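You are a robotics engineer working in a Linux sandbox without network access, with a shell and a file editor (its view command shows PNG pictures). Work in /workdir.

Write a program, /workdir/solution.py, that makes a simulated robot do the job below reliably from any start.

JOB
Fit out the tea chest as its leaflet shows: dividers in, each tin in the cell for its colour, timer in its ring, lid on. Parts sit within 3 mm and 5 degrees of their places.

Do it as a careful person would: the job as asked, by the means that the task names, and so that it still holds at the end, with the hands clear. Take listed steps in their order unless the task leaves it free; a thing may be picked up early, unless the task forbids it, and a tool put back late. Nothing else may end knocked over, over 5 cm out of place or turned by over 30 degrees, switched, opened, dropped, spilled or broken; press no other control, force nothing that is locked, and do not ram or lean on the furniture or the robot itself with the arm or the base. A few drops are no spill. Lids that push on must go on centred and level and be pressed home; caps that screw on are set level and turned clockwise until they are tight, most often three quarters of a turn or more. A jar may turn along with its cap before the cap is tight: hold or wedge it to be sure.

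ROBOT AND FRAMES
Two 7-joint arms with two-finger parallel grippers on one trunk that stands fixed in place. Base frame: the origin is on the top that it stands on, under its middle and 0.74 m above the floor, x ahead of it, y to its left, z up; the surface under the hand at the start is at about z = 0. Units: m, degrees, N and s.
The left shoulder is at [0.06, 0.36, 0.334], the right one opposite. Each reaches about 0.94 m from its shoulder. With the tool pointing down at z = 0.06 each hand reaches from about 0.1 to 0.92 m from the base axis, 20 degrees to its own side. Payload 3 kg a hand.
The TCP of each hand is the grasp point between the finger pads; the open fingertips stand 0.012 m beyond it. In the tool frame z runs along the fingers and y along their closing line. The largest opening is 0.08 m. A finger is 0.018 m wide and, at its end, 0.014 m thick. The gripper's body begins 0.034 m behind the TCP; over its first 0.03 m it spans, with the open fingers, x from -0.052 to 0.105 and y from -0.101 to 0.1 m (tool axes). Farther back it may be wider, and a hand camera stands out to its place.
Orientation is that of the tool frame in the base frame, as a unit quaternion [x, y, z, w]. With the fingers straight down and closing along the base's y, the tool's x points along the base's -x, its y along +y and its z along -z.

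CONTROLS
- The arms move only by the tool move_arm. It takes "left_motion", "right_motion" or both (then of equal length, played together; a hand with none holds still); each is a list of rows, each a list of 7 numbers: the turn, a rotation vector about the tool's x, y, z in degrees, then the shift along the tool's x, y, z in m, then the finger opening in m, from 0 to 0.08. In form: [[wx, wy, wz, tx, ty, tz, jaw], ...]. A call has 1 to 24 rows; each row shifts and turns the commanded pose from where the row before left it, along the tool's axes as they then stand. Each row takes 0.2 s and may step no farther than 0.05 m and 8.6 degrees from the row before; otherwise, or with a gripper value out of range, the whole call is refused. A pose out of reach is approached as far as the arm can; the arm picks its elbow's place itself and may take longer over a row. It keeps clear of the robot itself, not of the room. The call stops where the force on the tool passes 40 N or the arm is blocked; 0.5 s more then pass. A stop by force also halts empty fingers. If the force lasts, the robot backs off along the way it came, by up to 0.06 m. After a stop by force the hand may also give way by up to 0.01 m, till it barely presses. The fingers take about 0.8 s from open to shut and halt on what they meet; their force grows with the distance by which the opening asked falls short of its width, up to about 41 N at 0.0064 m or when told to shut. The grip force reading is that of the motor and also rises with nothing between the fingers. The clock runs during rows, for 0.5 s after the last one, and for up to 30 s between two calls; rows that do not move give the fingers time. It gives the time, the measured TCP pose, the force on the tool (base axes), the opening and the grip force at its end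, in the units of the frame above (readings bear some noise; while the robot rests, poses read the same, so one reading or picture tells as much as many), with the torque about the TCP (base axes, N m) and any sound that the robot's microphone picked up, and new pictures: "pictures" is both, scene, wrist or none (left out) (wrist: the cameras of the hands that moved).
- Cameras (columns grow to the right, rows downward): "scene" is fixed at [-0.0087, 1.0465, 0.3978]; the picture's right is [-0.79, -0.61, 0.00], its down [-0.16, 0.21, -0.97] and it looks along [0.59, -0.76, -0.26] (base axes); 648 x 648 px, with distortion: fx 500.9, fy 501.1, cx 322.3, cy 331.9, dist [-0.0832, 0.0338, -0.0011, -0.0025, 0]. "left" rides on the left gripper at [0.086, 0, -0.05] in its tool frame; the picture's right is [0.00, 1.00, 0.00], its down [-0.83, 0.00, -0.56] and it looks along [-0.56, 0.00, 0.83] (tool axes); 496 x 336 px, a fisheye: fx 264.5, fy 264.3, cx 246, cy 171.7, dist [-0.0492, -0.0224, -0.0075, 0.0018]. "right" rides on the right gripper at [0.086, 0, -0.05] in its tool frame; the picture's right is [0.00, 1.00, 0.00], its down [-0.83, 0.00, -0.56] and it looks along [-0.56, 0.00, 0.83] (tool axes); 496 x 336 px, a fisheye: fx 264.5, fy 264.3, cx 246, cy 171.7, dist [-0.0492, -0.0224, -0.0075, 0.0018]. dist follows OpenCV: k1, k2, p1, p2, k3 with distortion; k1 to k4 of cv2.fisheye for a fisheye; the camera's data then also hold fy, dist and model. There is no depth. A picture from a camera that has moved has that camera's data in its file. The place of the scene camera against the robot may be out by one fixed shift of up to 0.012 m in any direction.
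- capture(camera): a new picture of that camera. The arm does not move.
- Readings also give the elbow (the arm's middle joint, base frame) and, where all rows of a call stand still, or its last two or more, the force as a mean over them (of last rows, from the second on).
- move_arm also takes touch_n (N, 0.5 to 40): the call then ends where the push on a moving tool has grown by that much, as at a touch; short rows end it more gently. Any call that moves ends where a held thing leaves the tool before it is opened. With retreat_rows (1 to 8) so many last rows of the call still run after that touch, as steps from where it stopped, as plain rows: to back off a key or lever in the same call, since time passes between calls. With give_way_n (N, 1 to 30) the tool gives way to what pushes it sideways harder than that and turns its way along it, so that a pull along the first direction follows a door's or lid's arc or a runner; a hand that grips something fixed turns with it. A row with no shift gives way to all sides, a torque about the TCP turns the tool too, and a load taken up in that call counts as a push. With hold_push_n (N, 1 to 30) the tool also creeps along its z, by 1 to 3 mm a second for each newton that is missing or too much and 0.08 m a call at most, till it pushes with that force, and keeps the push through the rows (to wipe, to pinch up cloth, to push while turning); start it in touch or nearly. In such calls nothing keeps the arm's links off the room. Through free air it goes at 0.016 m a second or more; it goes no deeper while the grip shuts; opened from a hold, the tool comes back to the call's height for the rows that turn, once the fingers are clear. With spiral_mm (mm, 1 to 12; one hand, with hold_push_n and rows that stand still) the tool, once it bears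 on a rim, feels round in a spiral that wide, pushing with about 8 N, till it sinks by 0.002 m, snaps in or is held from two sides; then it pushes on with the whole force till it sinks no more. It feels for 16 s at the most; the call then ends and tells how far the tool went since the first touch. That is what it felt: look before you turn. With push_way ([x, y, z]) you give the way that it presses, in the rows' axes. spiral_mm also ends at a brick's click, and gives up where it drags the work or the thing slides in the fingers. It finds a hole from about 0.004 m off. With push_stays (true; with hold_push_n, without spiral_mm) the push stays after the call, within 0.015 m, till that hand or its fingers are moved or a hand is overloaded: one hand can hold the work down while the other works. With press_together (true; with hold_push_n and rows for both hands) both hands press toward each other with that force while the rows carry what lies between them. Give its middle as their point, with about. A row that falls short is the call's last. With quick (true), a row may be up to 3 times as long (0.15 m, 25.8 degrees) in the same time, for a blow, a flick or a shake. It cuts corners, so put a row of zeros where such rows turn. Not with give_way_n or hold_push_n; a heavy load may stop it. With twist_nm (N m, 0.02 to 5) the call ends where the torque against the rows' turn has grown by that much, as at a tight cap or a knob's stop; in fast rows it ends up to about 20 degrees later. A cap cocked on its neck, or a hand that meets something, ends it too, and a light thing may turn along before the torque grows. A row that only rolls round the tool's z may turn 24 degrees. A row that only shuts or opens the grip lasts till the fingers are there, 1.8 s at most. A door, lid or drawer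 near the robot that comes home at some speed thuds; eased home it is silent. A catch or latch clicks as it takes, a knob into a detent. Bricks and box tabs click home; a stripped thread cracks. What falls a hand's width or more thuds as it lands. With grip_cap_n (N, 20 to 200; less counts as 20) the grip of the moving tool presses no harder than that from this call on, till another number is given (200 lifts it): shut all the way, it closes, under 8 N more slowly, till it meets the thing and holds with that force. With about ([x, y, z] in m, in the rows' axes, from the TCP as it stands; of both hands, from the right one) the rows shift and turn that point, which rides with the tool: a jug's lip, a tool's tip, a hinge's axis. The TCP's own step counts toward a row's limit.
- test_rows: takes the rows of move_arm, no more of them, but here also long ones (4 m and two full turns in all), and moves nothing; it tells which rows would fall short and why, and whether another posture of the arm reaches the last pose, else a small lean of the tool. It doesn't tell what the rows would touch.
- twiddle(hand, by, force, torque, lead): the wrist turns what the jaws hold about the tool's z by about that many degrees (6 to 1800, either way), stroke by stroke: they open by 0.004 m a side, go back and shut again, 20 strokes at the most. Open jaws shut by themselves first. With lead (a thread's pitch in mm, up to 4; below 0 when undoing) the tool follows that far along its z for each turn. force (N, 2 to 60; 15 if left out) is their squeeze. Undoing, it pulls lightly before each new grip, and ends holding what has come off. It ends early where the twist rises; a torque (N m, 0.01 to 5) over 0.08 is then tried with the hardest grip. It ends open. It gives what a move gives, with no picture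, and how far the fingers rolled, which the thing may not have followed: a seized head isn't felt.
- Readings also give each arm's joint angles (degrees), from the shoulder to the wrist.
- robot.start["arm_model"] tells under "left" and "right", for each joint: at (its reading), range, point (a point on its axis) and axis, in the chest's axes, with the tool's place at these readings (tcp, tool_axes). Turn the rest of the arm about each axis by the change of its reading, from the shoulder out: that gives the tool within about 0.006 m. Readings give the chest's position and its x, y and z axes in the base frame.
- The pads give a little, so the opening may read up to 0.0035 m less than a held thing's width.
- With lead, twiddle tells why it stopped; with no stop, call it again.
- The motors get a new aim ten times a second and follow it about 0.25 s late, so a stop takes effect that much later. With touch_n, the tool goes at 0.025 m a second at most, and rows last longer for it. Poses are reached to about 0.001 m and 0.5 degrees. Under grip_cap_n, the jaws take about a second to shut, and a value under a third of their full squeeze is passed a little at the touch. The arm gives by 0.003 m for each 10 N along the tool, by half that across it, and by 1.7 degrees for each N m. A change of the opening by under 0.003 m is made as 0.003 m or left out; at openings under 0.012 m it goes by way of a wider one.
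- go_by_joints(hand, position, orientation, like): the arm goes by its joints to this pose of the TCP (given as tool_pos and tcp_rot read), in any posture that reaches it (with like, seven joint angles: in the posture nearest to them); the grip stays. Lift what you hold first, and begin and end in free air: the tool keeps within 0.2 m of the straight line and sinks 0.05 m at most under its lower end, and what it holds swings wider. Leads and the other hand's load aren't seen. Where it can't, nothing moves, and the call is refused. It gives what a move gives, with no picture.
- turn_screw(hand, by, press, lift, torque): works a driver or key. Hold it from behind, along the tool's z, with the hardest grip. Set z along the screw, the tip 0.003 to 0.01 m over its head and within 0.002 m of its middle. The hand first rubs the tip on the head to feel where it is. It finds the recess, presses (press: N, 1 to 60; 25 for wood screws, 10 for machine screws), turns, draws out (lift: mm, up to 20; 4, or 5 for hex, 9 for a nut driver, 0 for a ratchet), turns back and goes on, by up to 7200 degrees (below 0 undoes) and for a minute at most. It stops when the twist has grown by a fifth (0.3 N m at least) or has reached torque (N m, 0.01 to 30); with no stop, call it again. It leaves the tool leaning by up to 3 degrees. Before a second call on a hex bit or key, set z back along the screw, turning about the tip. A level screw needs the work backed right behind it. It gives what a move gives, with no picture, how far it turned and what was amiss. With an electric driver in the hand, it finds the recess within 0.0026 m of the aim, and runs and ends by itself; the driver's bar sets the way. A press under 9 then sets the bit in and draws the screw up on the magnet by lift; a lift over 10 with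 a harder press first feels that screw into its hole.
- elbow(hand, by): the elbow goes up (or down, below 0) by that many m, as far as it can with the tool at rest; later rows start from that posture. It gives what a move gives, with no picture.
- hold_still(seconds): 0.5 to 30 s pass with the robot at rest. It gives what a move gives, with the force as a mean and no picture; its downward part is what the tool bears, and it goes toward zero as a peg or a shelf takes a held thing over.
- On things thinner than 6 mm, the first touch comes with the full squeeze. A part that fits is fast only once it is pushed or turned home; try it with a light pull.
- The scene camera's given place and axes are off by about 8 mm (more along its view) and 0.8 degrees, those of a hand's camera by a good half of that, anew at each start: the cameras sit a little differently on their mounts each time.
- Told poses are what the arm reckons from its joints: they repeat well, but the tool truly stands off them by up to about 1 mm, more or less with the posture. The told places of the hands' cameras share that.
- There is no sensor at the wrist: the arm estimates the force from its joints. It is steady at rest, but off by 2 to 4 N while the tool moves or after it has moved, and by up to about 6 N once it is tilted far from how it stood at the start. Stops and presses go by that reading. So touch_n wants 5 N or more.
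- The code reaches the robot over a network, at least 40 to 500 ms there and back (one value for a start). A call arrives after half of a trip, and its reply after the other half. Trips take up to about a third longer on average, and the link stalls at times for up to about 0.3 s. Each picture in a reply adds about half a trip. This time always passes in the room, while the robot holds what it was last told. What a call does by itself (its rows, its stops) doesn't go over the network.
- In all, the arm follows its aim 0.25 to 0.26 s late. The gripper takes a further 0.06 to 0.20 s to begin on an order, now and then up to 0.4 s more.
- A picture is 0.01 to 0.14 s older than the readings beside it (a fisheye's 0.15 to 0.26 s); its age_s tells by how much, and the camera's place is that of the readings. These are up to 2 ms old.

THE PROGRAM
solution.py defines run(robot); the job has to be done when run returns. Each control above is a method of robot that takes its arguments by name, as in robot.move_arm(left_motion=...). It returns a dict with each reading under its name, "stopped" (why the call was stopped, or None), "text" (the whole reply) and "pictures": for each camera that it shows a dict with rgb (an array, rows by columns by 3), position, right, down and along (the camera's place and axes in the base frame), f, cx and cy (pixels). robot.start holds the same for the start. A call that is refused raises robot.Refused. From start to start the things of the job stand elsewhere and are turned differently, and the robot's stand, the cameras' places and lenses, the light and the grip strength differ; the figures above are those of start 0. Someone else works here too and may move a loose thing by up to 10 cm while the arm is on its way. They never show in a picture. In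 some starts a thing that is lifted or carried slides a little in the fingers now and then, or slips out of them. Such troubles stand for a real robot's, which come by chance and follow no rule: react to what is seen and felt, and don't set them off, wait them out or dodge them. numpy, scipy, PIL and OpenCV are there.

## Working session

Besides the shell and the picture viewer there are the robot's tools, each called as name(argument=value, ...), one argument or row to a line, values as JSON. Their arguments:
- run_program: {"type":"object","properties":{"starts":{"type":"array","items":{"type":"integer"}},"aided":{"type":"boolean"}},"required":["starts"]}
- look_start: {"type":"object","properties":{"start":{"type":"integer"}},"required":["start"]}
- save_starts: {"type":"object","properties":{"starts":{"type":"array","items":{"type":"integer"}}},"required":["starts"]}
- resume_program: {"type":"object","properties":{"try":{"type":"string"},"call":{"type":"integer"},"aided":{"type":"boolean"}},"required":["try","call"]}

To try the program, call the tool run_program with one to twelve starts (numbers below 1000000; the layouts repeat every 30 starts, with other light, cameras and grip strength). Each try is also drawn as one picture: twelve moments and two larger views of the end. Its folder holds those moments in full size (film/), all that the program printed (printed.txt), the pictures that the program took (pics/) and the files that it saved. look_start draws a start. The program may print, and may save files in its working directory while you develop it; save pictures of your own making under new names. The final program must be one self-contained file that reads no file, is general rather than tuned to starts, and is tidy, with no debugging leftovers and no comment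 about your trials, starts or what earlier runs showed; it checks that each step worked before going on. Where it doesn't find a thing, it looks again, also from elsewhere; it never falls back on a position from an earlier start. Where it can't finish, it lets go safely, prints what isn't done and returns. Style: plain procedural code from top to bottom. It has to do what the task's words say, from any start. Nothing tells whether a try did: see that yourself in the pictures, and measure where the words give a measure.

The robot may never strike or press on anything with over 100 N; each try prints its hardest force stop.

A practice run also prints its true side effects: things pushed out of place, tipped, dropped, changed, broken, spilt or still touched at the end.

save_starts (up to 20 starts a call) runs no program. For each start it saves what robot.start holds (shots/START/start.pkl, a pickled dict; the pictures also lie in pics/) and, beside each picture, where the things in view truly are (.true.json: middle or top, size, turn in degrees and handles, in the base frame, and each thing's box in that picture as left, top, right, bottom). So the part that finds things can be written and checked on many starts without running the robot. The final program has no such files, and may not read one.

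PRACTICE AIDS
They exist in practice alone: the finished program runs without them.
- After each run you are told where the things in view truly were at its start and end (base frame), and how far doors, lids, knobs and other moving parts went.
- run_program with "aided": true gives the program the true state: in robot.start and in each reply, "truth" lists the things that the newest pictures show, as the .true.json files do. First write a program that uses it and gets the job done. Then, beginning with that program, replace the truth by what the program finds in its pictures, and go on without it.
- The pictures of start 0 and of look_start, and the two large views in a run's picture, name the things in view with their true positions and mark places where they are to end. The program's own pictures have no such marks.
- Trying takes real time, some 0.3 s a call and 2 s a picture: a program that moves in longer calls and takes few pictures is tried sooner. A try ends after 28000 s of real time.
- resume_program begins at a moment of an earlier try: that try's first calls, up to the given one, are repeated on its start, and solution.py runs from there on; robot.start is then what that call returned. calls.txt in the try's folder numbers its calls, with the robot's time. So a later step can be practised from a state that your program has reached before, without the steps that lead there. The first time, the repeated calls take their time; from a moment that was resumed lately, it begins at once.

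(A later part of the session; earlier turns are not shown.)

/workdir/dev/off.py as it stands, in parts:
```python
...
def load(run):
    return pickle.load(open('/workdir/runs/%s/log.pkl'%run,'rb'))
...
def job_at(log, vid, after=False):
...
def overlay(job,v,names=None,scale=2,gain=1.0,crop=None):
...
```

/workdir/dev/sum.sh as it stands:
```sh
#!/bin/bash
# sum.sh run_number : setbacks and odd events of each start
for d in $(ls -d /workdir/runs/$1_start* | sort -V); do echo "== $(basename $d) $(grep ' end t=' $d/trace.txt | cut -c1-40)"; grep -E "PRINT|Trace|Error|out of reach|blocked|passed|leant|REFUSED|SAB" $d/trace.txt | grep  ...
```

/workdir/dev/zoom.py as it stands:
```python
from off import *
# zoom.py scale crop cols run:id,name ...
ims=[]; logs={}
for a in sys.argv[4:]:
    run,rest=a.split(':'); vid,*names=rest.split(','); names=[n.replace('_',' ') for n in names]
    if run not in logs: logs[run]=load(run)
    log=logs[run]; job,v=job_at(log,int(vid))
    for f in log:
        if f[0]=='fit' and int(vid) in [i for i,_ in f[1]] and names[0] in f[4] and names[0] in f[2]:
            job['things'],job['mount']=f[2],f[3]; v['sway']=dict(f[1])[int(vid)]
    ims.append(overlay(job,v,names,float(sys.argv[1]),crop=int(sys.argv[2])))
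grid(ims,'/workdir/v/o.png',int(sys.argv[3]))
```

run_program(
  starts=[92,93,94,95,96,97,98,99],
  aided=true,
)

```text
start 92: the program ran to its end; ended at 3133 s after 1420 calls; force stops 0; side effects: none; picture: runs/028_start92/film.png
truly, at the start (base frame, m): tea chest middle [0.338, -0.039, 0.031], turned -87.0 degrees; long divider middle [0.232, -0.408, 0.029], turned -78.0 degrees; short divider middle [0.272, -0.356, 0.029], turned 12.0 degrees; short divider middle [0.321, -0.346, 0.029], turned 12.0 degrees; red tea tin middle [0.426, 0.318, 0.041], turned -78.0 degrees; green tea tin middle [0.32, 0.347, 0.041], turned -161.0 degrees; blue tea tin middle [0.446, 0.224, 0.041], turned -78.0 degrees; yellow tea tin middle [0.253, 0.306, 0.041], turned 10.0 degrees; black tea tin middle [0.369, 0.174, 0.041], turned -58.0 degrees; orange tea tin middle [0.262, 0.185, 0.041], turned -78.0 degrees; sand timer middle [0.32, -0.469, 0.039], turned -78.0 degrees; tea chest lid middle [0.431, -0.355, 0.034], turned -78.0 degrees; tea chest leaflet middle [0.596, -0.066, 0.133], turned -90.0 degrees; parts tray middle [0.345, 0.265, 0.007], turned -78.0 degrees; instant coffee jar lid middle [0.92, 0.22, 0.256], turned 180.0 degrees; parts tray middle [0.357, -0.381, 0.01], turned -78.0 degrees
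truly, at the end (base frame, m): tea chest middle [0.338, -0.039, 0.031], turned -87.0 degrees; long divider middle [0.336, -0.015, 0.035], turned 93.0 degrees; short divider middle [0.335, 0.015, 0.035], turned 93.0 degrees; red tea tin middle [0.364, 0.047, 0.047], turned -177.0 degrees; green tea tin middle [0.367, -0.013, 0.047], turned 93.0 degrees; yellow tea tin middle [0.304, 0.044, 0.047], turned -87.0 degrees; black tea tin middle [0.306, -0.017, 0.047], turned -177.0 degrees; sand timer middle [0.373, -0.124, 0.026], turned -116.0 degrees; tea chest lid middle [0.337, -0.015, 0.084], turned -87.0 degrees
17 setbacks; ['Not done: timer']

start 93: the program ran to its end; ended at 1596 s after 686 calls; force stops 0; side effects: none; picture: runs/028_start93/film.png
truly, at the start (base frame, m): tea chest middle [0.295, 0.0, 0.031], turned -90.0 degrees; long divider middle [0.251, -0.408, 0.029], turned -71.0 degrees; short divider middle [0.285, -0.352, 0.029], turned 19.0 degrees; short divider middle [0.332, -0.336, 0.029], turned 19.0 degrees; red tea tin middle [0.427, 0.374, 0.041], turned -79.0 degrees; green tea tin middle [0.302, 0.398, 0.041], turned 126.0 degrees; blue tea tin middle [0.445, 0.279, 0.041], turned -79.0 degrees; yellow tea tin middle [0.212, 0.325, 0.041], turned -79.0 degrees; black tea tin middle [0.343, 0.225, 0.041], turned 118.0 degrees; orange tea tin middle [0.26, 0.232, 0.041], turned -2.0 degrees; sand timer middle [0.346, -0.458, 0.039], turned -71.0 degrees; tea chest lid middle [0.443, -0.332, 0.034], turned -71.0 degrees; tea chest leaflet middle [0.572, -0.025, 0.133], turned -83.0 degrees; filter jug lid middle [0.93, -0.01, 0.393], turned 40.0 degrees; filter hopper middle [0.93, -0.01, 0.313], turned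 40.0 degrees; parts tray middle [0.345, 0.323, 0.007], turned -79.0 degrees
truly, at the end (base frame, m): tea chest middle [0.295, 0.0, 0.031], turned -90.0 degrees; long divider middle [0.295, 0.024, 0.035], turned 90.0 degrees; red tea tin middle [0.326, 0.083, 0.047], turned 180.0 degrees; green tea tin middle [0.326, 0.023, 0.047], turned 0.0 degrees; yellow tea tin middle [0.264, 0.084, 0.047], turned 90.0 degrees; black tea tin middle [0.265, 0.024, 0.047], turned 0.0 degrees; sand timer middle [0.294, -0.1, 0.045], turned 103.0 degrees; tea chest lid middle [0.295, 0.024, 0.084], turned 90.0 degrees
5 setbacks; ['The chest is fitted out.']

start 94: the program ran to its end; ended at 2631 s after 901 calls; force stops 0; side effects: none; picture: runs/028_start94/film.png
truly, at the start (base frame, m): tea chest middle [0.4, 0.063, 0.031], turned -89.0 degrees; long divider middle [0.231, -0.309, 0.029], turned -78.0 degrees; short divider middle [0.271, -0.257, 0.029], turned 12.0 degrees; short divider middle [0.32, -0.247, 0.029], turned 12.0 degrees; red tea tin middle [0.407, 0.417, 0.041], turned 103.0 degrees; green tea tin middle [0.326, 0.459, 0.041], turned -175.0 degrees; blue tea tin middle [0.446, 0.324, 0.041], turned -78.0 degrees; yellow tea tin middle [0.251, 0.388, 0.041], turned 100.0 degrees; black tea tin middle [0.34, 0.369, 0.041], turned -75.0 degrees; orange tea tin middle [0.262, 0.285, 0.041], turned -78.0 degrees; sand timer middle [0.319, -0.37, 0.039], turned -78.0 degrees; tea chest lid middle [0.43, -0.256, 0.034], turned -78.0 degrees; tea chest leaflet middle [0.595, 0.034, 0.133], turned -90.0 degrees; parts tray middle [0.345, 0.365, 0.007], turned -78.0 degrees; filter hopper middle [0.93, 0.04, 0.313], turned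 40.0 degrees; filter jug lid middle [0.93, 0.04, 0.393], turned 40.0 degrees
truly, at the end (base frame, m): tea chest middle [0.4, 0.063, 0.031], turned -89.0 degrees; sand timer middle [0.402, -0.038, 0.045], turned -85.0 degrees; tea chest lid middle [0.4, 0.087, 0.084], turned -89.0 degrees
15 setbacks; ['The chest is fitted out.']

start 95: the program ran to its end; ended at 1614 s after 761 calls; force stops 0; side effects: none; picture: runs/028_start95/film.png
truly, at the start (base frame, m): tea chest middle [0.355, -0.034, 0.031], turned -87.0 degrees; long divider middle [0.235, -0.409, 0.029], turned -76.0 degrees; short divider middle [0.274, -0.356, 0.029], turned 14.0 degrees; short divider middle [0.322, -0.343, 0.029], turned 14.0 degrees; red tea tin middle [0.447, 0.383, 0.041], turned -172.0 degrees; green tea tin middle [0.348, 0.313, 0.041], turned -78.0 degrees; blue tea tin middle [0.491, 0.269, 0.041], turned 107.0 degrees; yellow tea tin middle [0.224, 0.317, 0.041], turned -147.0 degrees; black tea tin middle [0.368, 0.219, 0.041], turned -78.0 degrees; orange tea tin middle [0.276, 0.199, 0.041], turned -78.0 degrees; sand timer middle [0.325, -0.466, 0.039], turned -76.0 degrees; tea chest lid middle [0.433, -0.348, 0.034], turned -76.0 degrees; tea chest leaflet middle [0.587, -0.054, 0.133], turned -88.0 degrees; parts tray middle [0.359, 0.279, 0.007], turned -78.0 degrees; filter hopper middle [0.93, -0.06, 0.313], turned 40.0 degrees; filter jug lid middle [0.93, -0.06, 0.393], turned 40.0 degrees
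truly, at the end (base frame, m): tea chest middle [0.355, -0.031, 0.031], turned -86.0 degrees; long divider middle [0.353, -0.008, 0.035], turned 94.0 degrees; red tea tin middle [0.378, 0.054, 0.047], turned 94.0 degrees; green tea tin middle [0.383, -0.005, 0.047], turned -176.0 degrees; yellow tea tin middle [0.32, 0.05, 0.047], turned -86.0 degrees; black tea tin middle [0.323, -0.009, 0.047], turned -176.0 degrees; sand timer middle [0.361, -0.131, 0.045], turned 14.0 degrees; tea chest lid middle [0.353, -0.008, 0.084], turned -86.0 degrees
10 setbacks; ['The chest is fitted out.']

start 96: the program ran to its end; ended at 1364 s after 705 calls; force stops 0; side effects: none; picture: runs/028_start96/film.png
truly, at the start (base frame, m): tea chest middle [0.295, 0.05, 0.031], turned -90.0 degrees; long divider middle [0.216, -0.304, 0.029], turned -79.0 degrees; short divider middle [0.257, -0.253, 0.029], turned 11.0 degrees; short divider middle [0.306, -0.243, 0.029], turned 11.0 degrees; red tea tin middle [0.434, 0.49, 0.045], turned -137.0 degrees; green tea tin middle [0.356, 0.407, 0.041], turned -75.0 degrees; blue tea tin middle [0.472, 0.339, 0.041], turned -75.0 degrees; yellow tea tin middle [0.259, 0.406, 0.041], turned 84.0 degrees; black tea tin middle [0.406, 0.301, 0.041], turned 57.0 degrees; orange tea tin middle [0.291, 0.29, 0.041], turned -75.0 degrees; sand timer middle [0.303, -0.366, 0.039], turned -79.0 degrees; tea chest lid middle [0.416, -0.253, 0.034], turned -79.0 degrees; tea chest leaflet middle [0.584, 0.034, 0.133], turned -90.0 degrees; parts tray middle [0.369, 0.375, 0.007], turned -75.0 degrees; instant coffee jar lid middle [0.92, 0.32, 0.256], turned 180.0 degrees; parts tray middle [0.341, -0.278, 0.01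], turned -79.0 degrees
truly, at the end (base frame, m): tea chest middle [0.295, 0.05, 0.031], turned -90.0 degrees; sand timer middle [0.295, -0.05, 0.045], turned -152.0 degrees; tea chest lid middle [0.295, 0.075, 0.084], turned -90.0 degrees
4 setbacks; ['The chest is fitted out.']

start 97: the program ran to its end; ended at 1345 s after 661 calls; force stops 0; side effects: none; picture: runs/028_start97/film.png
truly, at the start (base frame, m): tea chest middle [0.295, -0.05, 0.031], turned -90.0 degrees; long divider middle [0.233, -0.41, 0.029], turned -77.0 degrees; short divider middle [0.272, -0.358, 0.029], turned 13.0 degrees; short divider middle [0.321, -0.347, 0.029], turned 13.0 degrees; red tea tin middle [0.414, 0.388, 0.045], turned 52.0 degrees; green tea tin middle [0.361, 0.278, 0.041], turned -82.0 degrees; blue tea tin middle [0.441, 0.297, 0.041], turned 4.0 degrees; yellow tea tin middle [0.269, 0.277, 0.041], turned -88.0 degrees; black tea tin middle [0.371, 0.192, 0.041], turned -41.0 degrees; orange tea tin middle [0.266, 0.195, 0.041], turned -76.0 degrees; sand timer middle [0.399, -0.487, 0.039], turned 159.0 degrees; tea chest lid middle [0.431, -0.353, 0.034], turned -77.0 degrees; tea chest leaflet middle [0.591, -0.061, 0.133], turned -89.0 degrees; instant coffee jar lid middle [0.92, 0.22, 0.256], turned 180.0 degrees; parts tray middle [0.348, 0.276, 0.007], turned -77.0 degrees; filter hopper middle [0.93, -0.06, 0.313], turned 40.0 degrees
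truly, at the end (base frame, m): tea chest middle [0.295, -0.05, 0.031], turned -90.0 degrees; long divider middle [0.295, -0.027, 0.035], turned 90.0 degrees; red tea tin middle [0.326, 0.033, 0.047], turned 0.0 degrees; green tea tin middle [0.326, -0.025, 0.047], turned 180.0 degrees; yellow tea tin middle [0.265, 0.034, 0.047], turned 180.0 degrees; black tea tin middle [0.266, -0.026, 0.047], turned -90.0 degrees; sand timer middle [0.294, -0.15, 0.045], turned -95.0 degrees; tea chest lid middle [0.295, -0.027, 0.084], turned -90.0 degrees
4 setbacks; ['The chest is fitted out.']

start 98: the program ran to its end; ended at 1498 s after 750 calls; force stops 0; side effects: teas timer broken; picture: runs/028_start98/film.png
truly, at the start (base frame, m): tea chest middle [0.363, 0.05, 0.031], turned -87.0 degrees; long divider middle [0.223, -0.31, 0.029], turned -77.0 degrees; short divider middle [0.262, -0.258, 0.029], turned 13.0 degrees; short divider middle [0.311, -0.248, 0.029], turned 13.0 degrees; red tea tin middle [0.445, 0.441, 0.041], turned 13.0 degrees; green tea tin middle [0.323, 0.421, 0.041], turned 163.0 degrees; blue tea tin middle [0.446, 0.324, 0.041], turned -78.0 degrees; yellow tea tin middle [0.232, 0.396, 0.041], turned -87.0 degrees; black tea tin middle [0.354, 0.305, 0.041], turned -78.0 degrees; orange tea tin middle [0.262, 0.285, 0.041], turned -78.0 degrees; sand timer middle [0.311, -0.371, 0.039], turned -77.0 degrees; tea chest lid middle [0.422, -0.256, 0.034], turned -77.0 degrees; tea chest leaflet middle [0.585, 0.035, 0.133], turned -89.0 degrees; parts tray middle [0.345, 0.365, 0.007], turned -78.0 degrees; filter hopper middle [0.93, 0.04, 0.313], turned 40.0 degrees; parts tray middle [0.347, -0.283, 0.01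], turned -77.0 degrees
truly, at the end (base frame, m): tea chest middle [0.363, 0.05, 0.031], turned -87.0 degrees; long divider middle [0.362, 0.073, 0.035], turned -87.0 degrees; short divider middle [0.363, 0.043, 0.035], turned 93.0 degrees; short divider middle [0.36, 0.104, 0.035], turned 93.0 degrees; red tea tin middle [0.39, 0.135, 0.047], turned -87.0 degrees; green tea tin middle [0.392, 0.074, 0.047], turned 93.0 degrees; blue tea tin middle [0.396, 0.014, 0.047], turned -87.0 degrees; yellow tea tin middle [0.328, 0.132, 0.047], turned -177.0 degrees; black tea tin middle [0.332, 0.073, 0.047], turned -178.0 degrees; orange tea tin middle [0.336, 0.012, 0.047], turned -177.0 degrees; sand timer middle [8.346, 9.421, -60.759], turned -2.0 degrees; tea chest lid middle [0.422, -0.256, 0.034], turned -77.0 degrees
18 setbacks; ['Not done: timer, lid']

start 99: the program ran to its end; ended at 2218 s after 960 calls; force stops 1, the hardest at 42 N; side effects: none; picture: runs/028_start99/film.png
truly, at the start (base frame, m): tea chest middle [0.343, 0.144, 0.031], turned -94.0 degrees; long divider middle [0.211, -0.216, 0.029], turned -78.0 degrees; short divider middle [0.252, -0.165, 0.029], turned 12.0 degrees; short divider middle [0.301, -0.155, 0.029], turned 12.0 degrees; red tea tin middle [0.441, 0.596, 0.041], turned 106.0 degrees; green tea tin middle [0.328, 0.552, 0.041], turned -174.0 degrees; blue tea tin middle [0.495, 0.473, 0.041], turned -93.0 degrees; yellow tea tin middle [0.262, 0.488, 0.041], turned -77.0 degrees; black tea tin middle [0.376, 0.416, 0.041], turned -77.0 degrees; orange tea tin middle [0.284, 0.394, 0.041], turned -77.0 degrees; sand timer middle [0.373, -0.301, 0.039], turned -91.0 degrees; tea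 chest lid middle [0.411, -0.164, 0.034], turned -78.0 degrees; tea chest leaflet middle [0.579, 0.123, 0.133], turned -90.0 degrees; parts tray middle [0.366, 0.476, 0.007], turned -77.0 degrees; parts tray middle [0.337, -0.19, 0.01], turned -78.0 degrees
truly, at the end (base frame, m): tea chest middle [0.343, 0.144, 0.031], turned -94.0 degrees; sand timer middle [0.336, 0.043, 0.045], turned -29.0 degrees; tea chest lid middle [0.345, 0.168, 0.084], turned -94.0 degrees
10 setbacks; ['The chest is fitted out.']
```

```bash
cd /workdir && dev/sum.sh 028 | cut -c1-130
```

```text
== 028_start92 1420  end t=3133 real 5744
123  PRINT long divider: the long divider did not go down
365  SAB yellow tin 3 28 (-341.7 -36.4 131.9 | 83.9 -25.8 16.3)
365  PRINT yellow tin: dropped on purpose
661  PRINT yellow tin: the yellow tin is not to be found
725  SAB black tin 12 18 (28.2 -4.3 130.3 | 90.1 -22.4 -22.4)
725  PRINT black tin: dropped on purpose
== 028_start93 686  end t=1596 real 2774
225  PRINT red tin: the red tin is not where it was
278  SAB green tin 10 31 (-284.4 48.7 131.8 | 108.8 24.5 -17.6)
278  PRINT green tin: dropped on purpose
365  SAB yellow tin 21 30 (-113.0 21.5 128.5 | 3.2 6.7 23.8)
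365  PRINT yellow tin: dropped on purpose
494  SAB timer 13 25 (218.9 39.9 99.7 | 154.5 -0.1 -0.1)
== 028_start94 901  end t=2631 real 4841
135  PRINT first short divider: the hand did not get down to the first short divider
296  SAB green tin 21 26 (7.6 -5.6 131.2 | 94.1 31.1 -4.2)
296  PRINT green tin: dropped on purpose
382  SAB yellow tin 12 29 (-305.2 -141.9 101.4 | 98.2 -0.9 0.1)
382  PRINT yellow tin: dropped on purpose
515  SAB timer 22 27 (125.5 1.5 99.7 | 179.7 0.1 -0.1)
== 028_start95 761  end t=1614 real 2886
 90  PRINT long divider: the long divider slipped out of the fingers
374  SAB yellow tin 12 44 (-245.5 0.1 129.0 | 119.3 25.7 -7.5)
374  PRINT yellow tin: dropped on purpose
422  PRINT yellow tin: the yellow tin did not go down
427  PRINT yellow tin: there is no way to a free place for the yellow tin
452  PRINT yellow tin: the yellow tin did not go down
== 028_start96 705  end t=1364 real 2659
303  SAB blue tin 7 27 (-259.4 166.0 133.2 | 85.1 -5.5 31.3)
303  PRINT blue tin: dropped on purpose
394  SAB black tin 8 21 (-191.1 50.2 132.5 | 127.9 -4.4 31.0)
394  PRINT black tin: dropped on purpose
544  SAB timer 21 29 (123.8 0.3 99.8 | -165.1 0.3 0.1)
544  PRINT timer: dropped on purpose
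== 028_start97 661  end t=1344 real 3032
271  SAB green tin 7 25 (-257.1 28.7 131.9 | 83.8 30.9 -5.8)
271  PRINT green tin: dropped on purpose
325  SAB blue tin 9 25 (-208.6 74.7 131.3 | 66.2 26.8 -15.9)
325  PRINT blue tin: dropped on purpose
516  SAB timer 4 24 (431.5 101.9 99.1 | 97.8 0.3 -0.0)
516  PRINT timer: dropped on purpose
== 028_start98 750  end t=1498 real 2182
132  !! right None {'right hand out of reach, approached as far as the arm can': "row 1 (row 1: the arm would 
133  PRINT first short divider: the hand did not get down to the first short divider
291  SAB green tin 21 25 (38.3 26.1 129.0 | 92.2 3.4 -30.8)
291  PRINT green tin: dropped on purpose
348  SAB blue tin 19 25 (95.7 42.9 131.7 | -5.4 -29.1 12.9)
348  PRINT blue tin: dropped on purpose
== 028_start99 960  end t=2218 real 5156
277  SAB green tin 17 25 (-33.9 57.2 131.4 | 5.1 -20.6 24.0)
277  PRINT green tin: dropped on purpose
353  PRINT blue tin: the blue tin is not where it was
437  SAB black tin 13 27 (-84.2 30.6 132.3 | 61.4 -24.0 -21.5)
437  PRINT black tin: dropped on purpose
456  PRINT black tin: the black tin is not where it was
```

```bash
cd /workdir && for s in 92 94 95 98 99; do echo "== $s"; grep -E "PRINT|SAB|CRASH|Trace" runs/028_start$s/trace.txt | grep -v "on purpose" | cut -c1-120 | uniq -c -f1 ; done
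```

```text
== 92
      1 123  PRINT long divider: the long divider did not go down
      1 365  SAB yellow tin 3 28 (-341.7 -36.4 131.9 | 83.9 -25.8 16.3)
      1 661  PRINT yellow tin: the yellow tin is not to be found
      1 725  SAB black tin 12 18 (28.2 -4.3 130.3 | 90.1 -22.4 -22.4)
      1 1105  SAB timer 22 26 (125.2 0.4 99.3 | -179.9 0.4 0.1)
      1 1164  SAB lid 9 23 (171.0 40.5 101.6 | -175.4 0.0 0.1)
     11 1242  PRINT timer: there is no way to take hold of the timer
      1 1420  PRINT Not done: timer
== 94
      1 135  PRINT first short divider: the hand did not get down to the first short divider
      1 296  SAB green tin 21 26 (7.6 -5.6 131.2 | 94.1 31.1 -4.2)
      1 382  SAB yellow tin 12 29 (-305.2 -141.9 101.4 | 98.2 -0.9 0.1)
      1 515  SAB timer 22 27 (125.5 1.5 99.7 | 179.7 0.1 -0.1)
      5 541  PRINT timer: there is no way to take hold of the timer
      1 679  PRINT timer: the timer is not where it was
      1 697  PRINT timer: there is no way to take hold of the timer
      1 728  PRINT timer: the timer did not get down to the chest
      1 738  PRINT timer: there is no way to the seat of the timer with this grip
      1 758  PRINT timer: the timer is not where it was
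      1 833  SAB lid 16 25 (26.6 2.0 101.1 | -179.5 0.2 -0.0)
      1 901  PRINT The chest is fitted out.
== 95
      1  90  PRINT long divider: the long divider slipped out of the fingers
      1 374  SAB yellow tin 12 44 (-245.5 0.1 129.0 | 119.3 25.7 -7.5)
      1 422  PRINT yellow tin: the yellow tin did not go down
      1 427  PRINT yellow tin: there is no way to a free place for the yellow tin
      2 452  PRINT yellow tin: the yellow tin did not go down
      1 473  PRINT yellow tin: there is no way to a free place for the yellow tin
      1 569  SAB orange tin 15 21 (93.6 -47.2 129.8 | 91.0 15.4 -27.1)
      1 644  SAB timer 5 25 (443.8 -27.2 101.8 | 90.6 0.1 -0.3)
      1 698  SAB lid 8 23 (201.2 32.3 102.4 | -174.2 0.3 -0.1)
      1 761  PRINT The chest is fitted out.
== 98
      1 133  PRINT first short divider: the hand did not get down to the first short divider
      1 291  SAB green tin 21 25 (38.3 26.1 129.0 | 92.2 3.4 -30.8)
      1 348  SAB blue tin 19 25 (95.7 42.9 131.7 | -5.4 -29.1 12.9)
      1 522  PRINT orange tin: the orange tin is not where it was
      1 592  SAB timer 16 27 (191.4 -15.2 99.6 | 160.3 0.3 -0.2)
     13 645  PRINT timer: there is no way to a free place for the timer
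      1 750  PRINT Not done: timer, lid
== 99
      1 277  SAB green tin 17 25 (-33.9 57.2 131.4 | 5.1 -20.6 24.0)
      1 353  PRINT blue tin: the blue tin is not where it was
      1 437  SAB black tin 13 27 (-84.2 30.6 132.3 | 61.4 -24.0 -21.5)
      1 456  PRINT black tin: the black tin is not where it was
      1 552  SAB timer 7 25 (368.7 42.7 98.9 | 122.9 -0.2 0.1)
      1 610  SAB lid 8 23 (189.5 52.4 101.3 | -171.3 0.4 -0.1)
      1 659  PRINT lid: the lid did not go down
      1 678  PRINT lid: the lid is not where it was
      1 753  PRINT lid: the hand did not get down to the lid
      1 896  PRINT lid: the lid did not go down
      1 960  PRINT The chest is fitted out.
```

```bash
cd /workdir && awk '$1>=590' runs/028_start98/trace.txt | cut -c1-170 | awk 'NR<=50'; echo ...; tail -22 runs/028_start98/trace.txt | cut -c1-200; echo; awk '$1>=122 && $1<=150' runs/028_start98/trace.txt | cut -c1-330
```

```text
592  SAB timer 16 27 (191.4 -15.2 99.6 | 160.3 0.3 -0.2)
592  PRINT timer: dropped on purpose
592 > timer 1 t=1256 real 1721
601  agreement [595] timer fill 0.18 spill 0.04
601  agreement [598] timer fill 0.03 spill 0.14
601  agreement [601] timer fill 0.07 spill 0.03
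601  agreement [595] timer fill 0.50 spill 0.08
601  agreement [598] timer fill 0.42 spill 0.21
601  agreement [601] timer fill 0.52 spill 0.13
601  agreement [595] timer fill 0.48 spill 0.08
601  agreement [598] timer fill 0.43 spill 0.21
601  agreement [601] timer fill 0.52 spill 0.14
601  search [595, 598, 601] timer 0.80 (256.2 -161.1 13.1 | 51.5 -44.5 -90.5)
601  - pick_up
622  plan_grasp right #1411 cramp 8 s6 [141.  30.   1.] open 0.044
626  fit [626] timer 0.56 d(0.2 0.7 0.7 | -0.0 -0.1 0.0)
628  fit [628] timer 0.58 d(-0.2 0.3 0.1 | 0.0 -0.1 0.0)
630  set_jaw 0.0246
641  fit [641] timer 0.67 d(-0.6 0.2 -0.1 | -0.0 0.6 0.4)
642  joints left took 9.2 s [-59.0, -11.9, -0.9, 130.8, -0.3, 61.0, -59.4]
642  hand_over False (5.8 -5.0 70.7 | -44.3 59.3 -179.3)
645  PRINT timer: there is no way to a free place for the timer
645 > timer 2 t=1357 real 1903
645  PRINT timer: there is no way to a free place for the timer
645 > timer 3 t=1357 real 1903
646  joints left took 3.8 s [-140.3, -11.8, -4.6, 130.6, -0.8, 61.2, -59.6]
656  fit [656] timer 0.71 d(0.3 0.2 -0.1 | -0.0 0.1 -0.0)
657  joints left took 9.6 s [-60.1, -11.9, 0.1, 130.9, 0.1, 60.9, -59.9]
657  hand_over False (5.3 -5.2 70.8 | -44.0 59.3 -179.1)
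657  PRINT timer: there is no way to a free place for the timer
657 > timer 4 t=1371 real 1932
658  joints left took 3.8 s [-140.5, -11.9, -4.4, 130.8, -1.0, 61.0, -59.2]
668  fit [668] timer 0.70 d(-0.1 -0.0 -0.1 | 0.0 0.0 -0.0)
669  joints left took 9.5 s [-58.8, -11.8, -1.0, 130.7, -0.5, 61.2, -59.7]
669  hand_over False (5.5 -5.2 70.9 | -44.0 59.3 -179.0)
669  PRINT timer: there is no way to a free place for the timer
669 > timer 5 t=1384 real 1963
669  PRINT timer: there is no way to a free place for the timer
669 > timer 6 t=1384 real 1963
670  joints left took 3.9 s [-140.7, -11.8, -4.2, 130.7, -0.7, 61.1, -59.6]
680  fit [680] timer 0.75 d(0.0 0.0 0.1 | -0.1 0.2 -0.0)
681  joints left took 9.2 s [-59.7, -11.8, -0.2, 130.6, -0.1, 61.3, -60.0]
681  hand_over False (5.2 -5.3 70.8 | -43.7 59.2 -178.7)
681  PRINT timer: there is no way to a free place for the timer
681 > timer 7 t=1397 real 1991
682  joints left took 3.7 s [-140.1, -11.9, -4.6, 130.8, -1.1, 61.1, -59.2]
692  fit [692] timer 0.72 d(-0.1 0.1 -0.0 | 0.1 0.0 0.1)
693  joints left took 9.1 s [-59.6, -12.1, -0.3, 131.1, -0.2, 60.8, -59.7]
693  hand_over False (5.3 -5.2 70.8 | -43.9 59.1 -178.9)
693  PRINT timer: there is no way to a free place for the timer
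...
706  joints left took 3.8 s [-139.9, -11.9, -4.9, 130.7, -1.3, 61.1, -59.2]
716  fit [716] timer 0.69 d(-0.1 0.2 0.2 | 0.1 -0.1 0.2)
717  joints left took 9.5 s [-60.4, -11.9, 0.4, 130.7, -0.1, 61.0, -59.8]
717  hand_over False (5.4 -5.3 70.9 | -44.2 59.1 -179.1)
717  PRINT timer: there is no way to a free place for the timer
717 > timer 11 t=1436 real 2073
717  PRINT timer: there is no way to a free place for the timer
717 > timer 12 t=1436 real 2074
718  joints left took 3.7 s [-140.1, -11.9, -4.6, 130.8, -1.2, 61.0, -59.1]
728  fit [728] timer 0.71 d(-0.1 -0.0 -0.1 | -0.1 0.1 -0.2)
729  joints left took 9.8 s [-58.6, -11.9, -1.2, 130.9, -0.6, 60.9, -59.6]
729  hand_over False (5.4 -5.5 71.0 | -43.8 59.2 -178.7)
729  PRINT timer: there is no way to a free place for the timer
729 > timer 13 t=1450 real 2104
730  joints left took 3.7 s [-140.7, -11.8, -4.2, 130.5, -1.0, 61.4, -59.3]
740  fit [740] timer 0.68 d(-0.1 0.0 0.0 | 0.1 -0.1 0.1)
741  joints left took 9.8 s [-59.6, -12.0, -0.4, 131.0, -0.1, 60.7, -60.1]
741  hand_over False (5.6 -5.4 71.0 | -44.1 59.1 -178.9)
741  PRINT timer: there is no way to a free place for the timer
747  !! right None {'heard': 'crash'} [0.8, 1.8, 2.0] [0.5113, -0.5234, 0.0522] 0.0428
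750  PRINT Not done: timer, lid
750  end t=1498 real 2182

123  joints right took 4.8 s [-59.8, -11.9, 0.0, 130.8, -0.1, 61.1, -60.1]
125  plan_grasp right #20 cramp 1 s36 [103.  25.  -0.] open 0.022
129  fit [129] first short divider 0.79 d(1.4 -0.8 0.0 | -0.0 0.0 0.0)
131  fit [131] first short divider 0.66 d(0.1 0.2 0.2 | 0.1 -0.0 -0.0)
132  !! right None {'right hand out of reach, approached as far as the arm can': "row 1 (row 1: the arm would meet the robot's body; short by 0.005 m and 0.0 degrees)"} [1.4, 2.6, 2.4] [0.3035, -0.2114, 0.0756] 0.0216
132  move short right by (10.1 -0.5 -22.4 | -0.0 -0.3 -0.2) 
132  note_bump (303.5 -211.4 75.6 | -77.3 -24.7 180.0)
133  PRINT first short divider: the hand did not get down to the first short divider
133 > first short divider 1 t=319 real 436
143  fit [137, 140, 143] lid 0.92 d(-0.0 -0.6 0.1 | -0.1 0.0 -0.0)
143  fit [137, 140, 143] second short divider 0.94 d(-0.1 -0.7 0.3 | 0.0 -0.0 0.0)
143  fit [137, 140, 143] timer 0.89 d(1.0 0.4 0.4 | 0.1 -0.0 -0.0)
143  agreement [137] first short divider fill 0.86 spill 0.09
143  agreement [140] first short divider fill 0.91 spill 0.15
143  agreement [143] first short divider fill 0.90 spill 0.16
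143  search [137, 140, 143] first short divider 0.88 (311.6 -248.5 3.0 | 102.7 0.0 -0.1)
143  - pick_up
147  plan_grasp right #5 cramp 50 s27 [-77.  25.   0.] open 0.022
```

View /workdir/runs/028_start98/film.png

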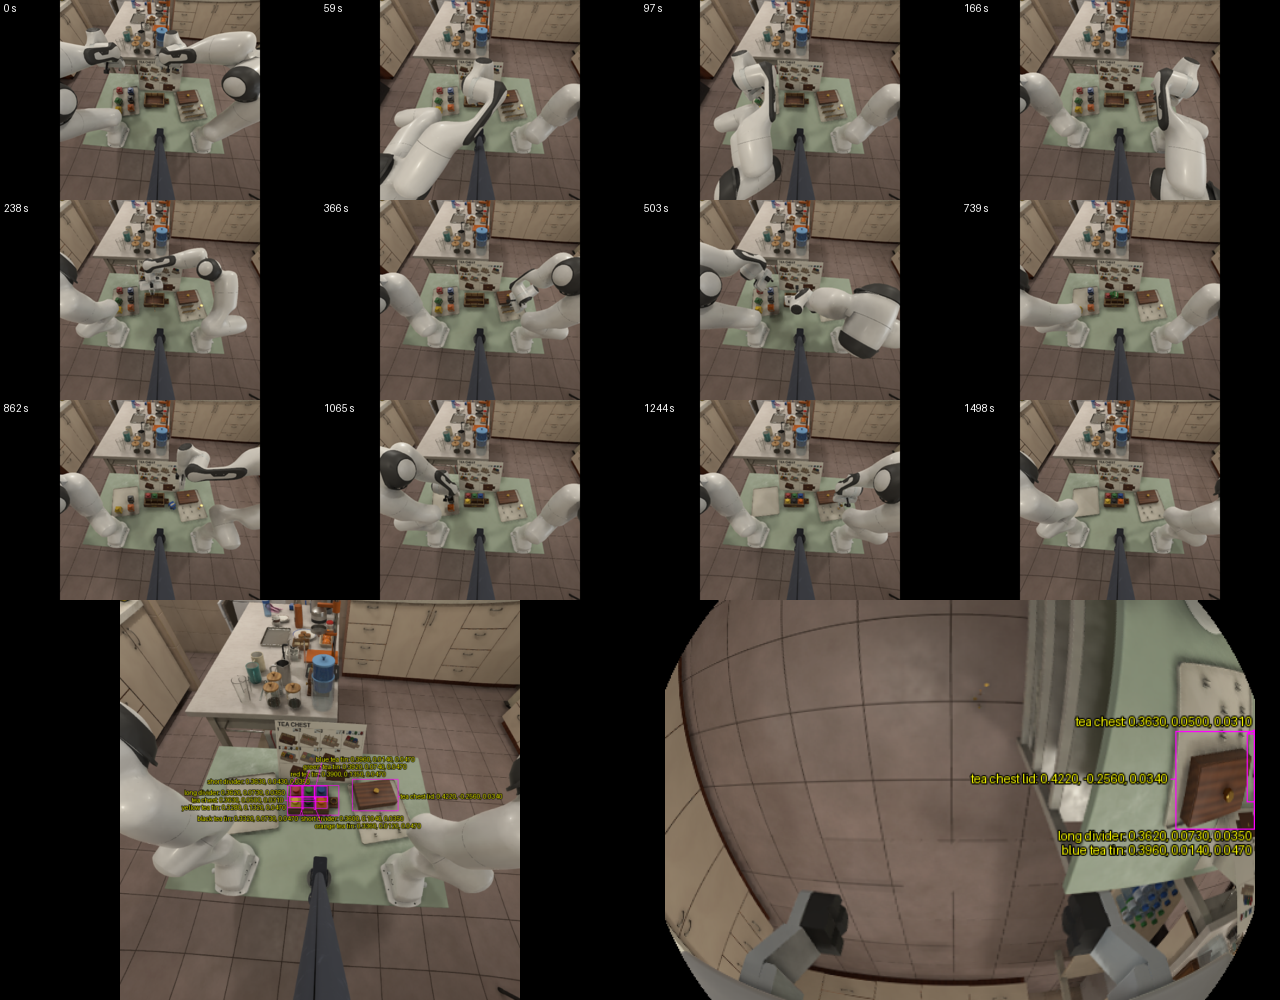

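```bash
cd /workdir && echo == 95; awk '$1>=374 && $1<=500' runs/028_start95/trace.txt | grep -v -E "agreement|joints" | cut -c1-150 | head -70; echo == 92; awk '$1>=1164 && $1<=1290' runs/028_start92/trace.txt | grep -v -E "agreement|joints" | cut -c1-150 | head -50
```

```text
== 95
374  SAB yellow tin 12 44 (-245.5 0.1 129.0 | 119.3 25.7 -7.5)
374  PRINT yellow tin: dropped on purpose
374 > yellow tin 1 t=786 real 1161
384  fit [378, 381, 384] black tin 0.84 d(-0.1 -0.2 -0.3 | -1.0 0.0 0.1)
384  fit [378, 381, 384] orange tin 0.94 d(-0.6 -0.1 -0.1 | -0.5 0.0 0.0)
384  search [378, 381, 384] yellow tin 0.86 (209.3 372.5 45.0 | 48.5 -0.1 110.2)
384  - pick_up
391  plan_grasp left #367 cramp 0 s0 [-41.  50.   0.] open 0.072
395  fit [395] yellow tin 0.99 d(0.0 0.0 -0.5 | -0.1 0.3 0.1)
397  fit [397] yellow tin 0.93 d(0.1 0.7 -0.0 | 0.0 -0.1 0.0)
399  set_jaw 0.0538
401  - line_up
405  fit [405] chest 0.66 d(0.6 1.1 -0.1 | 0.0 -0.2 0.0)
405  fit [405] yellow tin 0.84 d(-0.4 -1.3 0.2 | 0.1 -0.3 -1.5)
409  fit [409] chest 0.53 d(-3.2 2.4 0.2 | 3.0 0.3 -0.2)
409  fit [409] yellow tin 0.95 d(-0.0 1.0 -0.7 | -0.3 -0.2 1.4)
418  settle (-60.2 -30.5 65.6 | -179.9 -0.1 0.1)
418  - lower
419  !! left  TOUCH; the commanded pose now lies on the row's line, as fa  [4.0, -1.9, 3.9] [0.3054, 0.0468, 0.1045] 0.0538
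419  move short left by (-21.6 -1.5 -13.0 | 0.3 -0.1 0.7) (-58.7 -30.5 55.3 | 179.3 0.0 -0.0)
420  !! left  TOUCH; the commanded pose now lies on the row's line, as fa  [2.2, -4.6, 2.3] [0.3049, 0.0471, 0.0868] 0.0538
420  move short left by (-6.2 -1.0 -4.4 | 0.2 0.1 0.6) (-59.0 -31.0 37.5 | 179.4 0.1 0.2)
421  !! left  TOUCH; the commanded pose now lies on the row's line, as fa  [2.1, -4.9, 2.8] [0.3044, 0.0471, 0.0867] 0.0538
421  move short left by (-5.8 -0.9 -4.7 | 0.1 -0.1 0.3) (-59.2 -31.3 37.5 | 179.7 -0.0 -0.1)
422  PRINT yellow tin: the yellow tin did not go down
422 > yellow tin 2 t=903 real 1365
427  PRINT yellow tin: there is no way to a free place for the yellow tin
427 > yellow tin 3 t=912 real 1381
430  - line_up
436  fit [436] chest 0.64 d(0.1 -0.0 -1.1 | -1.9 0.1 0.0)
436  fit [436] yellow tin 0.87 d(0.2 -0.2 -0.1 | 0.2 0.1 0.1)
440  fit [440] chest 0.69 d(-3.9 1.3 0.9 | 4.7 0.1 -0.5)
440  fit [440] yellow tin 0.93 d(-0.1 -0.1 0.3 | 0.0 0.1 0.0)
449  settle (-60.4 -30.9 65.4 | 179.8 -0.0 -0.1)
449  - lower
450  !! left  TOUCH; the commanded pose now lies on the row's line, as fa  [4.1, -4.4, 5.9] [0.3039, 0.0475, 0.1086] 0.0538
450  move short left by (-25.2 -1.5 -15.2 | -0.1 -0.1 0.2) (-58.7 -30.9 59.4 | 179.7 0.2 -0.2)
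451  !! left  TOUCH; the commanded pose now lies on the row's line, as fa  [5.4, -5.6, 4.7] [0.3037, 0.0477, 0.1079] 0.0538
451  move short left by (-24.5 -1.3 -15.0 | 0.1 -0.3 0.3) (-59.0 -30.8 58.8 | 179.5 0.1 -0.4)
452  PRINT yellow tin: the yellow tin did not go down
452 > yellow tin 4 t=951 real 1453
453  - line_up
456  fit [456] chest 0.52 d(3.0 -3.5 -0.8 | -3.8 -0.4 -0.1)
456  REFIT [456] chest 0.71 d(1.0 9.9 0.3 | -0.9 0.5 0.3)
456  fit [456] yellow tin 0.96 d(-0.1 -1.0 0.4 | 0.2 -0.1 -1.5)
460  fit [460] chest 0.41 d(-1.1 -1.2 0.2 | -0.8 0.3 0.6)
460  REFIT [460] chest 0.73 d(-6.6 -1.4 -0.7 | 1.4 -0.9 -0.6)
460  fit [460] yellow tin 0.96 d(0.4 0.1 -0.1 | 0.1 -0.0 0.3)
466  settle (-59.7 -30.6 65.7 | 179.9 0.0 0.1)
466  - lower
467  !! left  TOUCH; the commanded pose now lies on the row's line, as fa  [3.0, -1.1, 4.5] [0.3122, 0.0572, 0.1114] 0.0538
467  move short left by (-29.0 -0.8 -18.0 | 0.0 -0.4 -0.1) (-59.5 -30.2 64.3 | 179.9 -0.1 -0.2)
468  PRINT yellow tin: the yellow tin did not go down
468 > yellow tin 5 t=977 real 1498
473  PRINT yellow tin: there is no way to a free place for the yellow tin
473 > yellow tin 6 t=985 real 1516
477  fit [477] yellow tin 0.99 d(0.0 -0.3 0.0 | 0.2 0.2 -0.2)
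487  fit [486, 487] yellow tin 0.97 d(-0.2 1.3 -1.0 | 0.3 0.2 0.2)
489  set_jaw 0.0331
491  hand_over True (-0.0 1.0 72.3 | 90.0 -34.9 180.0)
496  - line_up
500  fit [500] chest 0.13 d(4.1 0.9 -0.0 | -1.5 0.0 -0.0)
500  REFIT [500] chest 0.88 d(3.2 -11.8 0.8 | 0.5 0.4 0.3)
500  fit [500] yellow tin 0.89 d(0.2 -0.8 -0.3 | -0.2 0.2 -0.4)
== 92
1164  SAB lid 9 23 (171.0 40.5 101.6 | -175.4 0.0 0.1)
1164  PRINT lid: dropped on purpose
1164 > lid 1 t=1407 real 2354
1173  search [1167, 1170, 1173] lid 0.83 (386.6 -193.6 34.5 | 84.8 -17.9 1.0)
1173  - pick_up
1177  plan_grasp right #6 cramp 0 s0 [85. -8.  1.] open 0.046
1181  fit [1181] lid 0.81 d(-0.5 -0.3 -0.5 | 0.2 -0.4 -0.0)
1183  fit [1183] lid 0.80 d(1.0 0.0 -0.1 | -0.0 0.3 0.1)
1185  set_jaw 0.0274
1187  - line_up
1197  watch 1194 (-0.7 -0.1 0.3 | 0.2 -0.1 0.0)
1197  fit [1190, 1194] chest 0.85 d(0.0 0.1 -0.0 | 0.0 -0.0 -0.1)
1197  fit [1190, 1194] lid 0.78 d(0.2 0.0 0.3 | 0.1 0.2 -0.1)
1201  !! right  TOUCH; the commanded pose now lies on the row's line, as fa  [-0.8, 0.8, -0.2] [0.3364, -0.0159, 0.1259] 0.0274
1201  move short right by (-0.1 -0.2 -5.5 | -0.1 -0.3 0.1) (-1.4 0.3 70.7 | -179.9 -0.3 -0.1)
1202  !! right  TOUCH; the commanded pose now lies on the row's line, as fa  [-0.8, 0.6, 0.5] [0.3366, -0.0157, 0.1257] 0.0274
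1202  move short right by (-0.3 -0.4 -3.1 | -0.1 -0.2 0.1) (-1.6 0.6 70.5 | -179.9 -0.3 -0.1)
1203  !! right  TOUCH; the commanded pose now lies on the row's line, as fa  [-0.9, 0.8, 1.4] [0.3367, -0.0159, 0.1256] 0.0274
1203  move short right by (-0.0 -0.4 -3.1 | -0.1 -0.2 0.1) (-1.4 0.6 70.4 | -179.9 -0.3 -0.1)
1204  !! right  TOUCH; the commanded pose now lies on the row's line, as fa  [-1.1, 1.0, 2.9] [0.3368, -0.0158, 0.1255] 0.0274
1204  move short right by (-0.2 -0.4 -3.1 | -0.1 -0.2 0.1) (-1.5 0.7 70.3 | -179.9 -0.3 -0.1)
1205  !! right  TOUCH; the commanded pose now lies on the row's line, as fa  [-0.9, 0.5, -1.4] [0.3368, -0.016, 0.1251] 0.0274
1205  move short right by (-0.1 -0.4 -2.7 | -0.1 -0.3 0.1) (-1.4 0.7 69.9 | -179.9 -0.5 -0.1)
1207  !! right  TOUCH; the commanded pose now lies on the row's line, as fa  [-1.2, 0.8, -0.7] [0.3368, -0.0163, 0.1231] 0.0274
1207  move short right by (-0.0 -0.4 -1.4 | -0.4 -0.1 0.1) (-0.8 0.7 67.9 | -179.5 -0.1 -0.1)
1209  !! right  TOUCH; the commanded pose now lies on the row's line, as fa  [-0.7, 1.2, -0.3] [0.3369, -0.0168, 0.1227] 0.0274
1209  move short right by (0.2 -0.4 -1.3 | -0.3 -0.2 0.1) (-0.4 0.8 67.5 | -179.7 -0.3 -0.1)
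1209  settle (-0.4 0.8 67.5 | -179.7 -0.3 -0.1)
1209  - lower
1214  lower (-1.2 1.1 54.0 | -179.4 -0.3 -0.2) F [-2.8, -3.1, 9.5]
1216  - check
1225  fit [1219, 1222, 1225] chest 0.93 d(-0.1 -0.3 0.3 | 0.0 -0.1 -0.1)
1225  fit [1219, 1222, 1225] lid 0.87 d(0.3 -0.6 0.3 | 0.0 -0.1 -0.2)
1225 > timer 0 t=1545 real 2922
1234  search [1228, 1231, 1234] timer 0.78 (340.1 -126.5 41.3 | -87.4 -0.1 -115.6)
1234  - pick_up
1242  push_clear timer
1242  PRINT timer: there is no way to take hold of the timer
1242 > timer 1 t=1664 real 3187
1252  search [1246, 1249, 1252] timer 0.82 (404.1 -121.6 10.3 | -81.6 1.2 67.7)
1252  - pick_up
1260  push_clear timer
1260  PRINT timer: there is no way to take hold of the timer
1260 > timer 2 t=1811 real 3432
1270  search [1264, 1267, 1270] timer 0.79 (340.2 -126.9 40.4 | -94.8 18.5 -116.4)
1270  - pick_up
1277  push_clear timer
1277  PRINT timer: there is no way to take hold of the timer
1277 > timer 3 t=1955 real 3694
1287  search [1281, 1284, 1287] timer 0.78 (340.0 -130.5 37.0 | -83.5 2.3 -112.4)
```

```bash
cd /workdir/dev && python zoom.py 2.2 480 3 028_start92:1228,timer 028_start92:1231,timer 028_start92:1234,timer && cp ../v/o.png /tmp/a.png && python - <<'P'
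from off import *
ims=[]
log=load('028_start95')
for vid in (405,409):
    job,v=job_at(log,vid); ims.append(overlay(job,v,['chest','yellow tin'],1.45))
cv2.imwrite('/tmp/b.png',np.hstack(ims))
a=cv2.imread('/tmp/a.png'); b=cv2.imread('/tmp/b.png'); b=cv2.resize(b,(a.shape[1],b.shape[0]))
cv2.imwrite('/workdir/v/o.png',np.vstack([a,b]))
P
cd /workdir; awk '$1>=515 && $1<=775' runs/028_start94/trace.txt | grep -v -E "agreement|joints| - |>" | cut -c1-130 | head -50
```

```text
515  SAB timer 22 27 (125.5 1.5 99.7 | 179.7 0.1 -0.1)
515  PRINT timer: dropped on purpose
524  search [518, 521, 524] timer 0.69 NO
533  search [527, 530, 533] timer 0.79 (402.3 -22.1 39.5 | 9.2 64.9 -176.0)
541  push_clear timer
541  PRINT timer: there is no way to take hold of the timer
548  travel FAILED right (505.3 37.3 297.1 | -150.0 -56.0 180.0)
554  search [545, 551, 554] timer 0.64 NO
557  travel FAILED right (477.5 16.6 204.3 | -150.0 -56.0 180.0)
563  search [557, 560, 563] timer 0.75 (403.0 -22.4 40.0 | -170.7 -65.8 175.8)
571  push_clear timer
571  PRINT timer: there is no way to take hold of the timer
578  travel FAILED right (505.9 37.1 297.1 | -150.0 -56.0 180.0)
584  search [575, 581, 584] timer 0.79 (403.4 -22.1 39.6 | -85.0 0.8 113.6)
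591  push_clear timer
591  PRINT timer: there is no way to take hold of the timer
598  travel FAILED right (506.3 37.3 297.1 | -150.0 -56.0 180.0)
604  search [595, 601, 604] timer 0.61 NO
607  travel FAILED right (475.5 15.5 204.3 | -150.0 -56.0 180.0)
613  search [607, 610, 613] timer 0.68 (402.4 -22.1 41.8 | -105.4 -35.3 122.2)
621  push_clear timer
621  PRINT timer: there is no way to take hold of the timer
628  travel FAILED right (505.4 37.3 297.1 | -150.0 -56.0 180.0)
634  search [625, 631, 634] timer 0.72 NO
643  search [637, 640, 643] timer 0.76 (402.3 -22.5 41.0 | 97.3 -5.4 -115.5)
658  push_clear timer
658  PRINT timer: there is no way to take hold of the timer
664  travel FAILED right (505.2 36.9 297.1 | -150.0 -56.0 180.0)
670  search [661, 667, 670] timer 0.72 (386.3 -21.3 14.9 | -87.7 0.0 90.0)
675  plan_grasp right #757 cramp 0 s0 [182.  30.  -0.] open 0.044
679  fit [679] timer 0.35 d(-0.7 -0.1 0.7 | -0.0 1.1 0.0)
679  PRINT timer: the timer is not where it was
689  search [683, 686, 689] timer 0.84 (384.6 -20.1 25.1 | -98.4 -42.3 107.2)
697  push_clear timer
697  PRINT timer: there is no way to take hold of the timer
707  search [701, 704, 707] timer 0.77 (386.4 -22.1 18.8 | 91.4 -0.1 -94.9)
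713  plan_grasp right #1452 cramp 0 s0 [  1. -20.   0.] open 0.044
718  fit [718] timer 0.65 d(-1.5 0.4 -0.8 | 0.1 1.6 -0.1)
720  fit [720] timer 0.57 d(0.8 0.1 -0.4 | -0.1 -0.6 -0.0)
722  set_jaw 0.0246
728  fit [728] chest 0.91 d(-0.0 -0.5 0.4 | 0.0 0.0 -0.0)
728  fit [728] timer 0.45 d(-0.5 -2.6 -0.3 | -0.1 0.3 -1.5)
728  REFIT [728] timer 0.73 d(-0.4 -2.1 -5.1 | -0.3 0.9 -5.6)
728  travel FAILED right (406.2 -50.2 173.1 | 113.9 -81.4 172.5)
728  PRINT timer: the timer did not get down to the chest
729  fit [729] timer 0.68 d(-0.0 -0.1 -0.6 | -0.0 0.1 -0.4)
729  REFIT [729] timer 0.83 d(0.2 1.1 -3.8 | 0.0 -0.1 -0.4)
730  hand_over False (-1.0 -14.9 76.7 | 96.7 -82.5 173.4)
735  fit [735] timer 0.74 d(0.2 -0.1 1.3 | 0.1 -0.5 -0.0)
738  put_down (132.0 104.8 9.9 | -149.7 0.2 -90.1)
```

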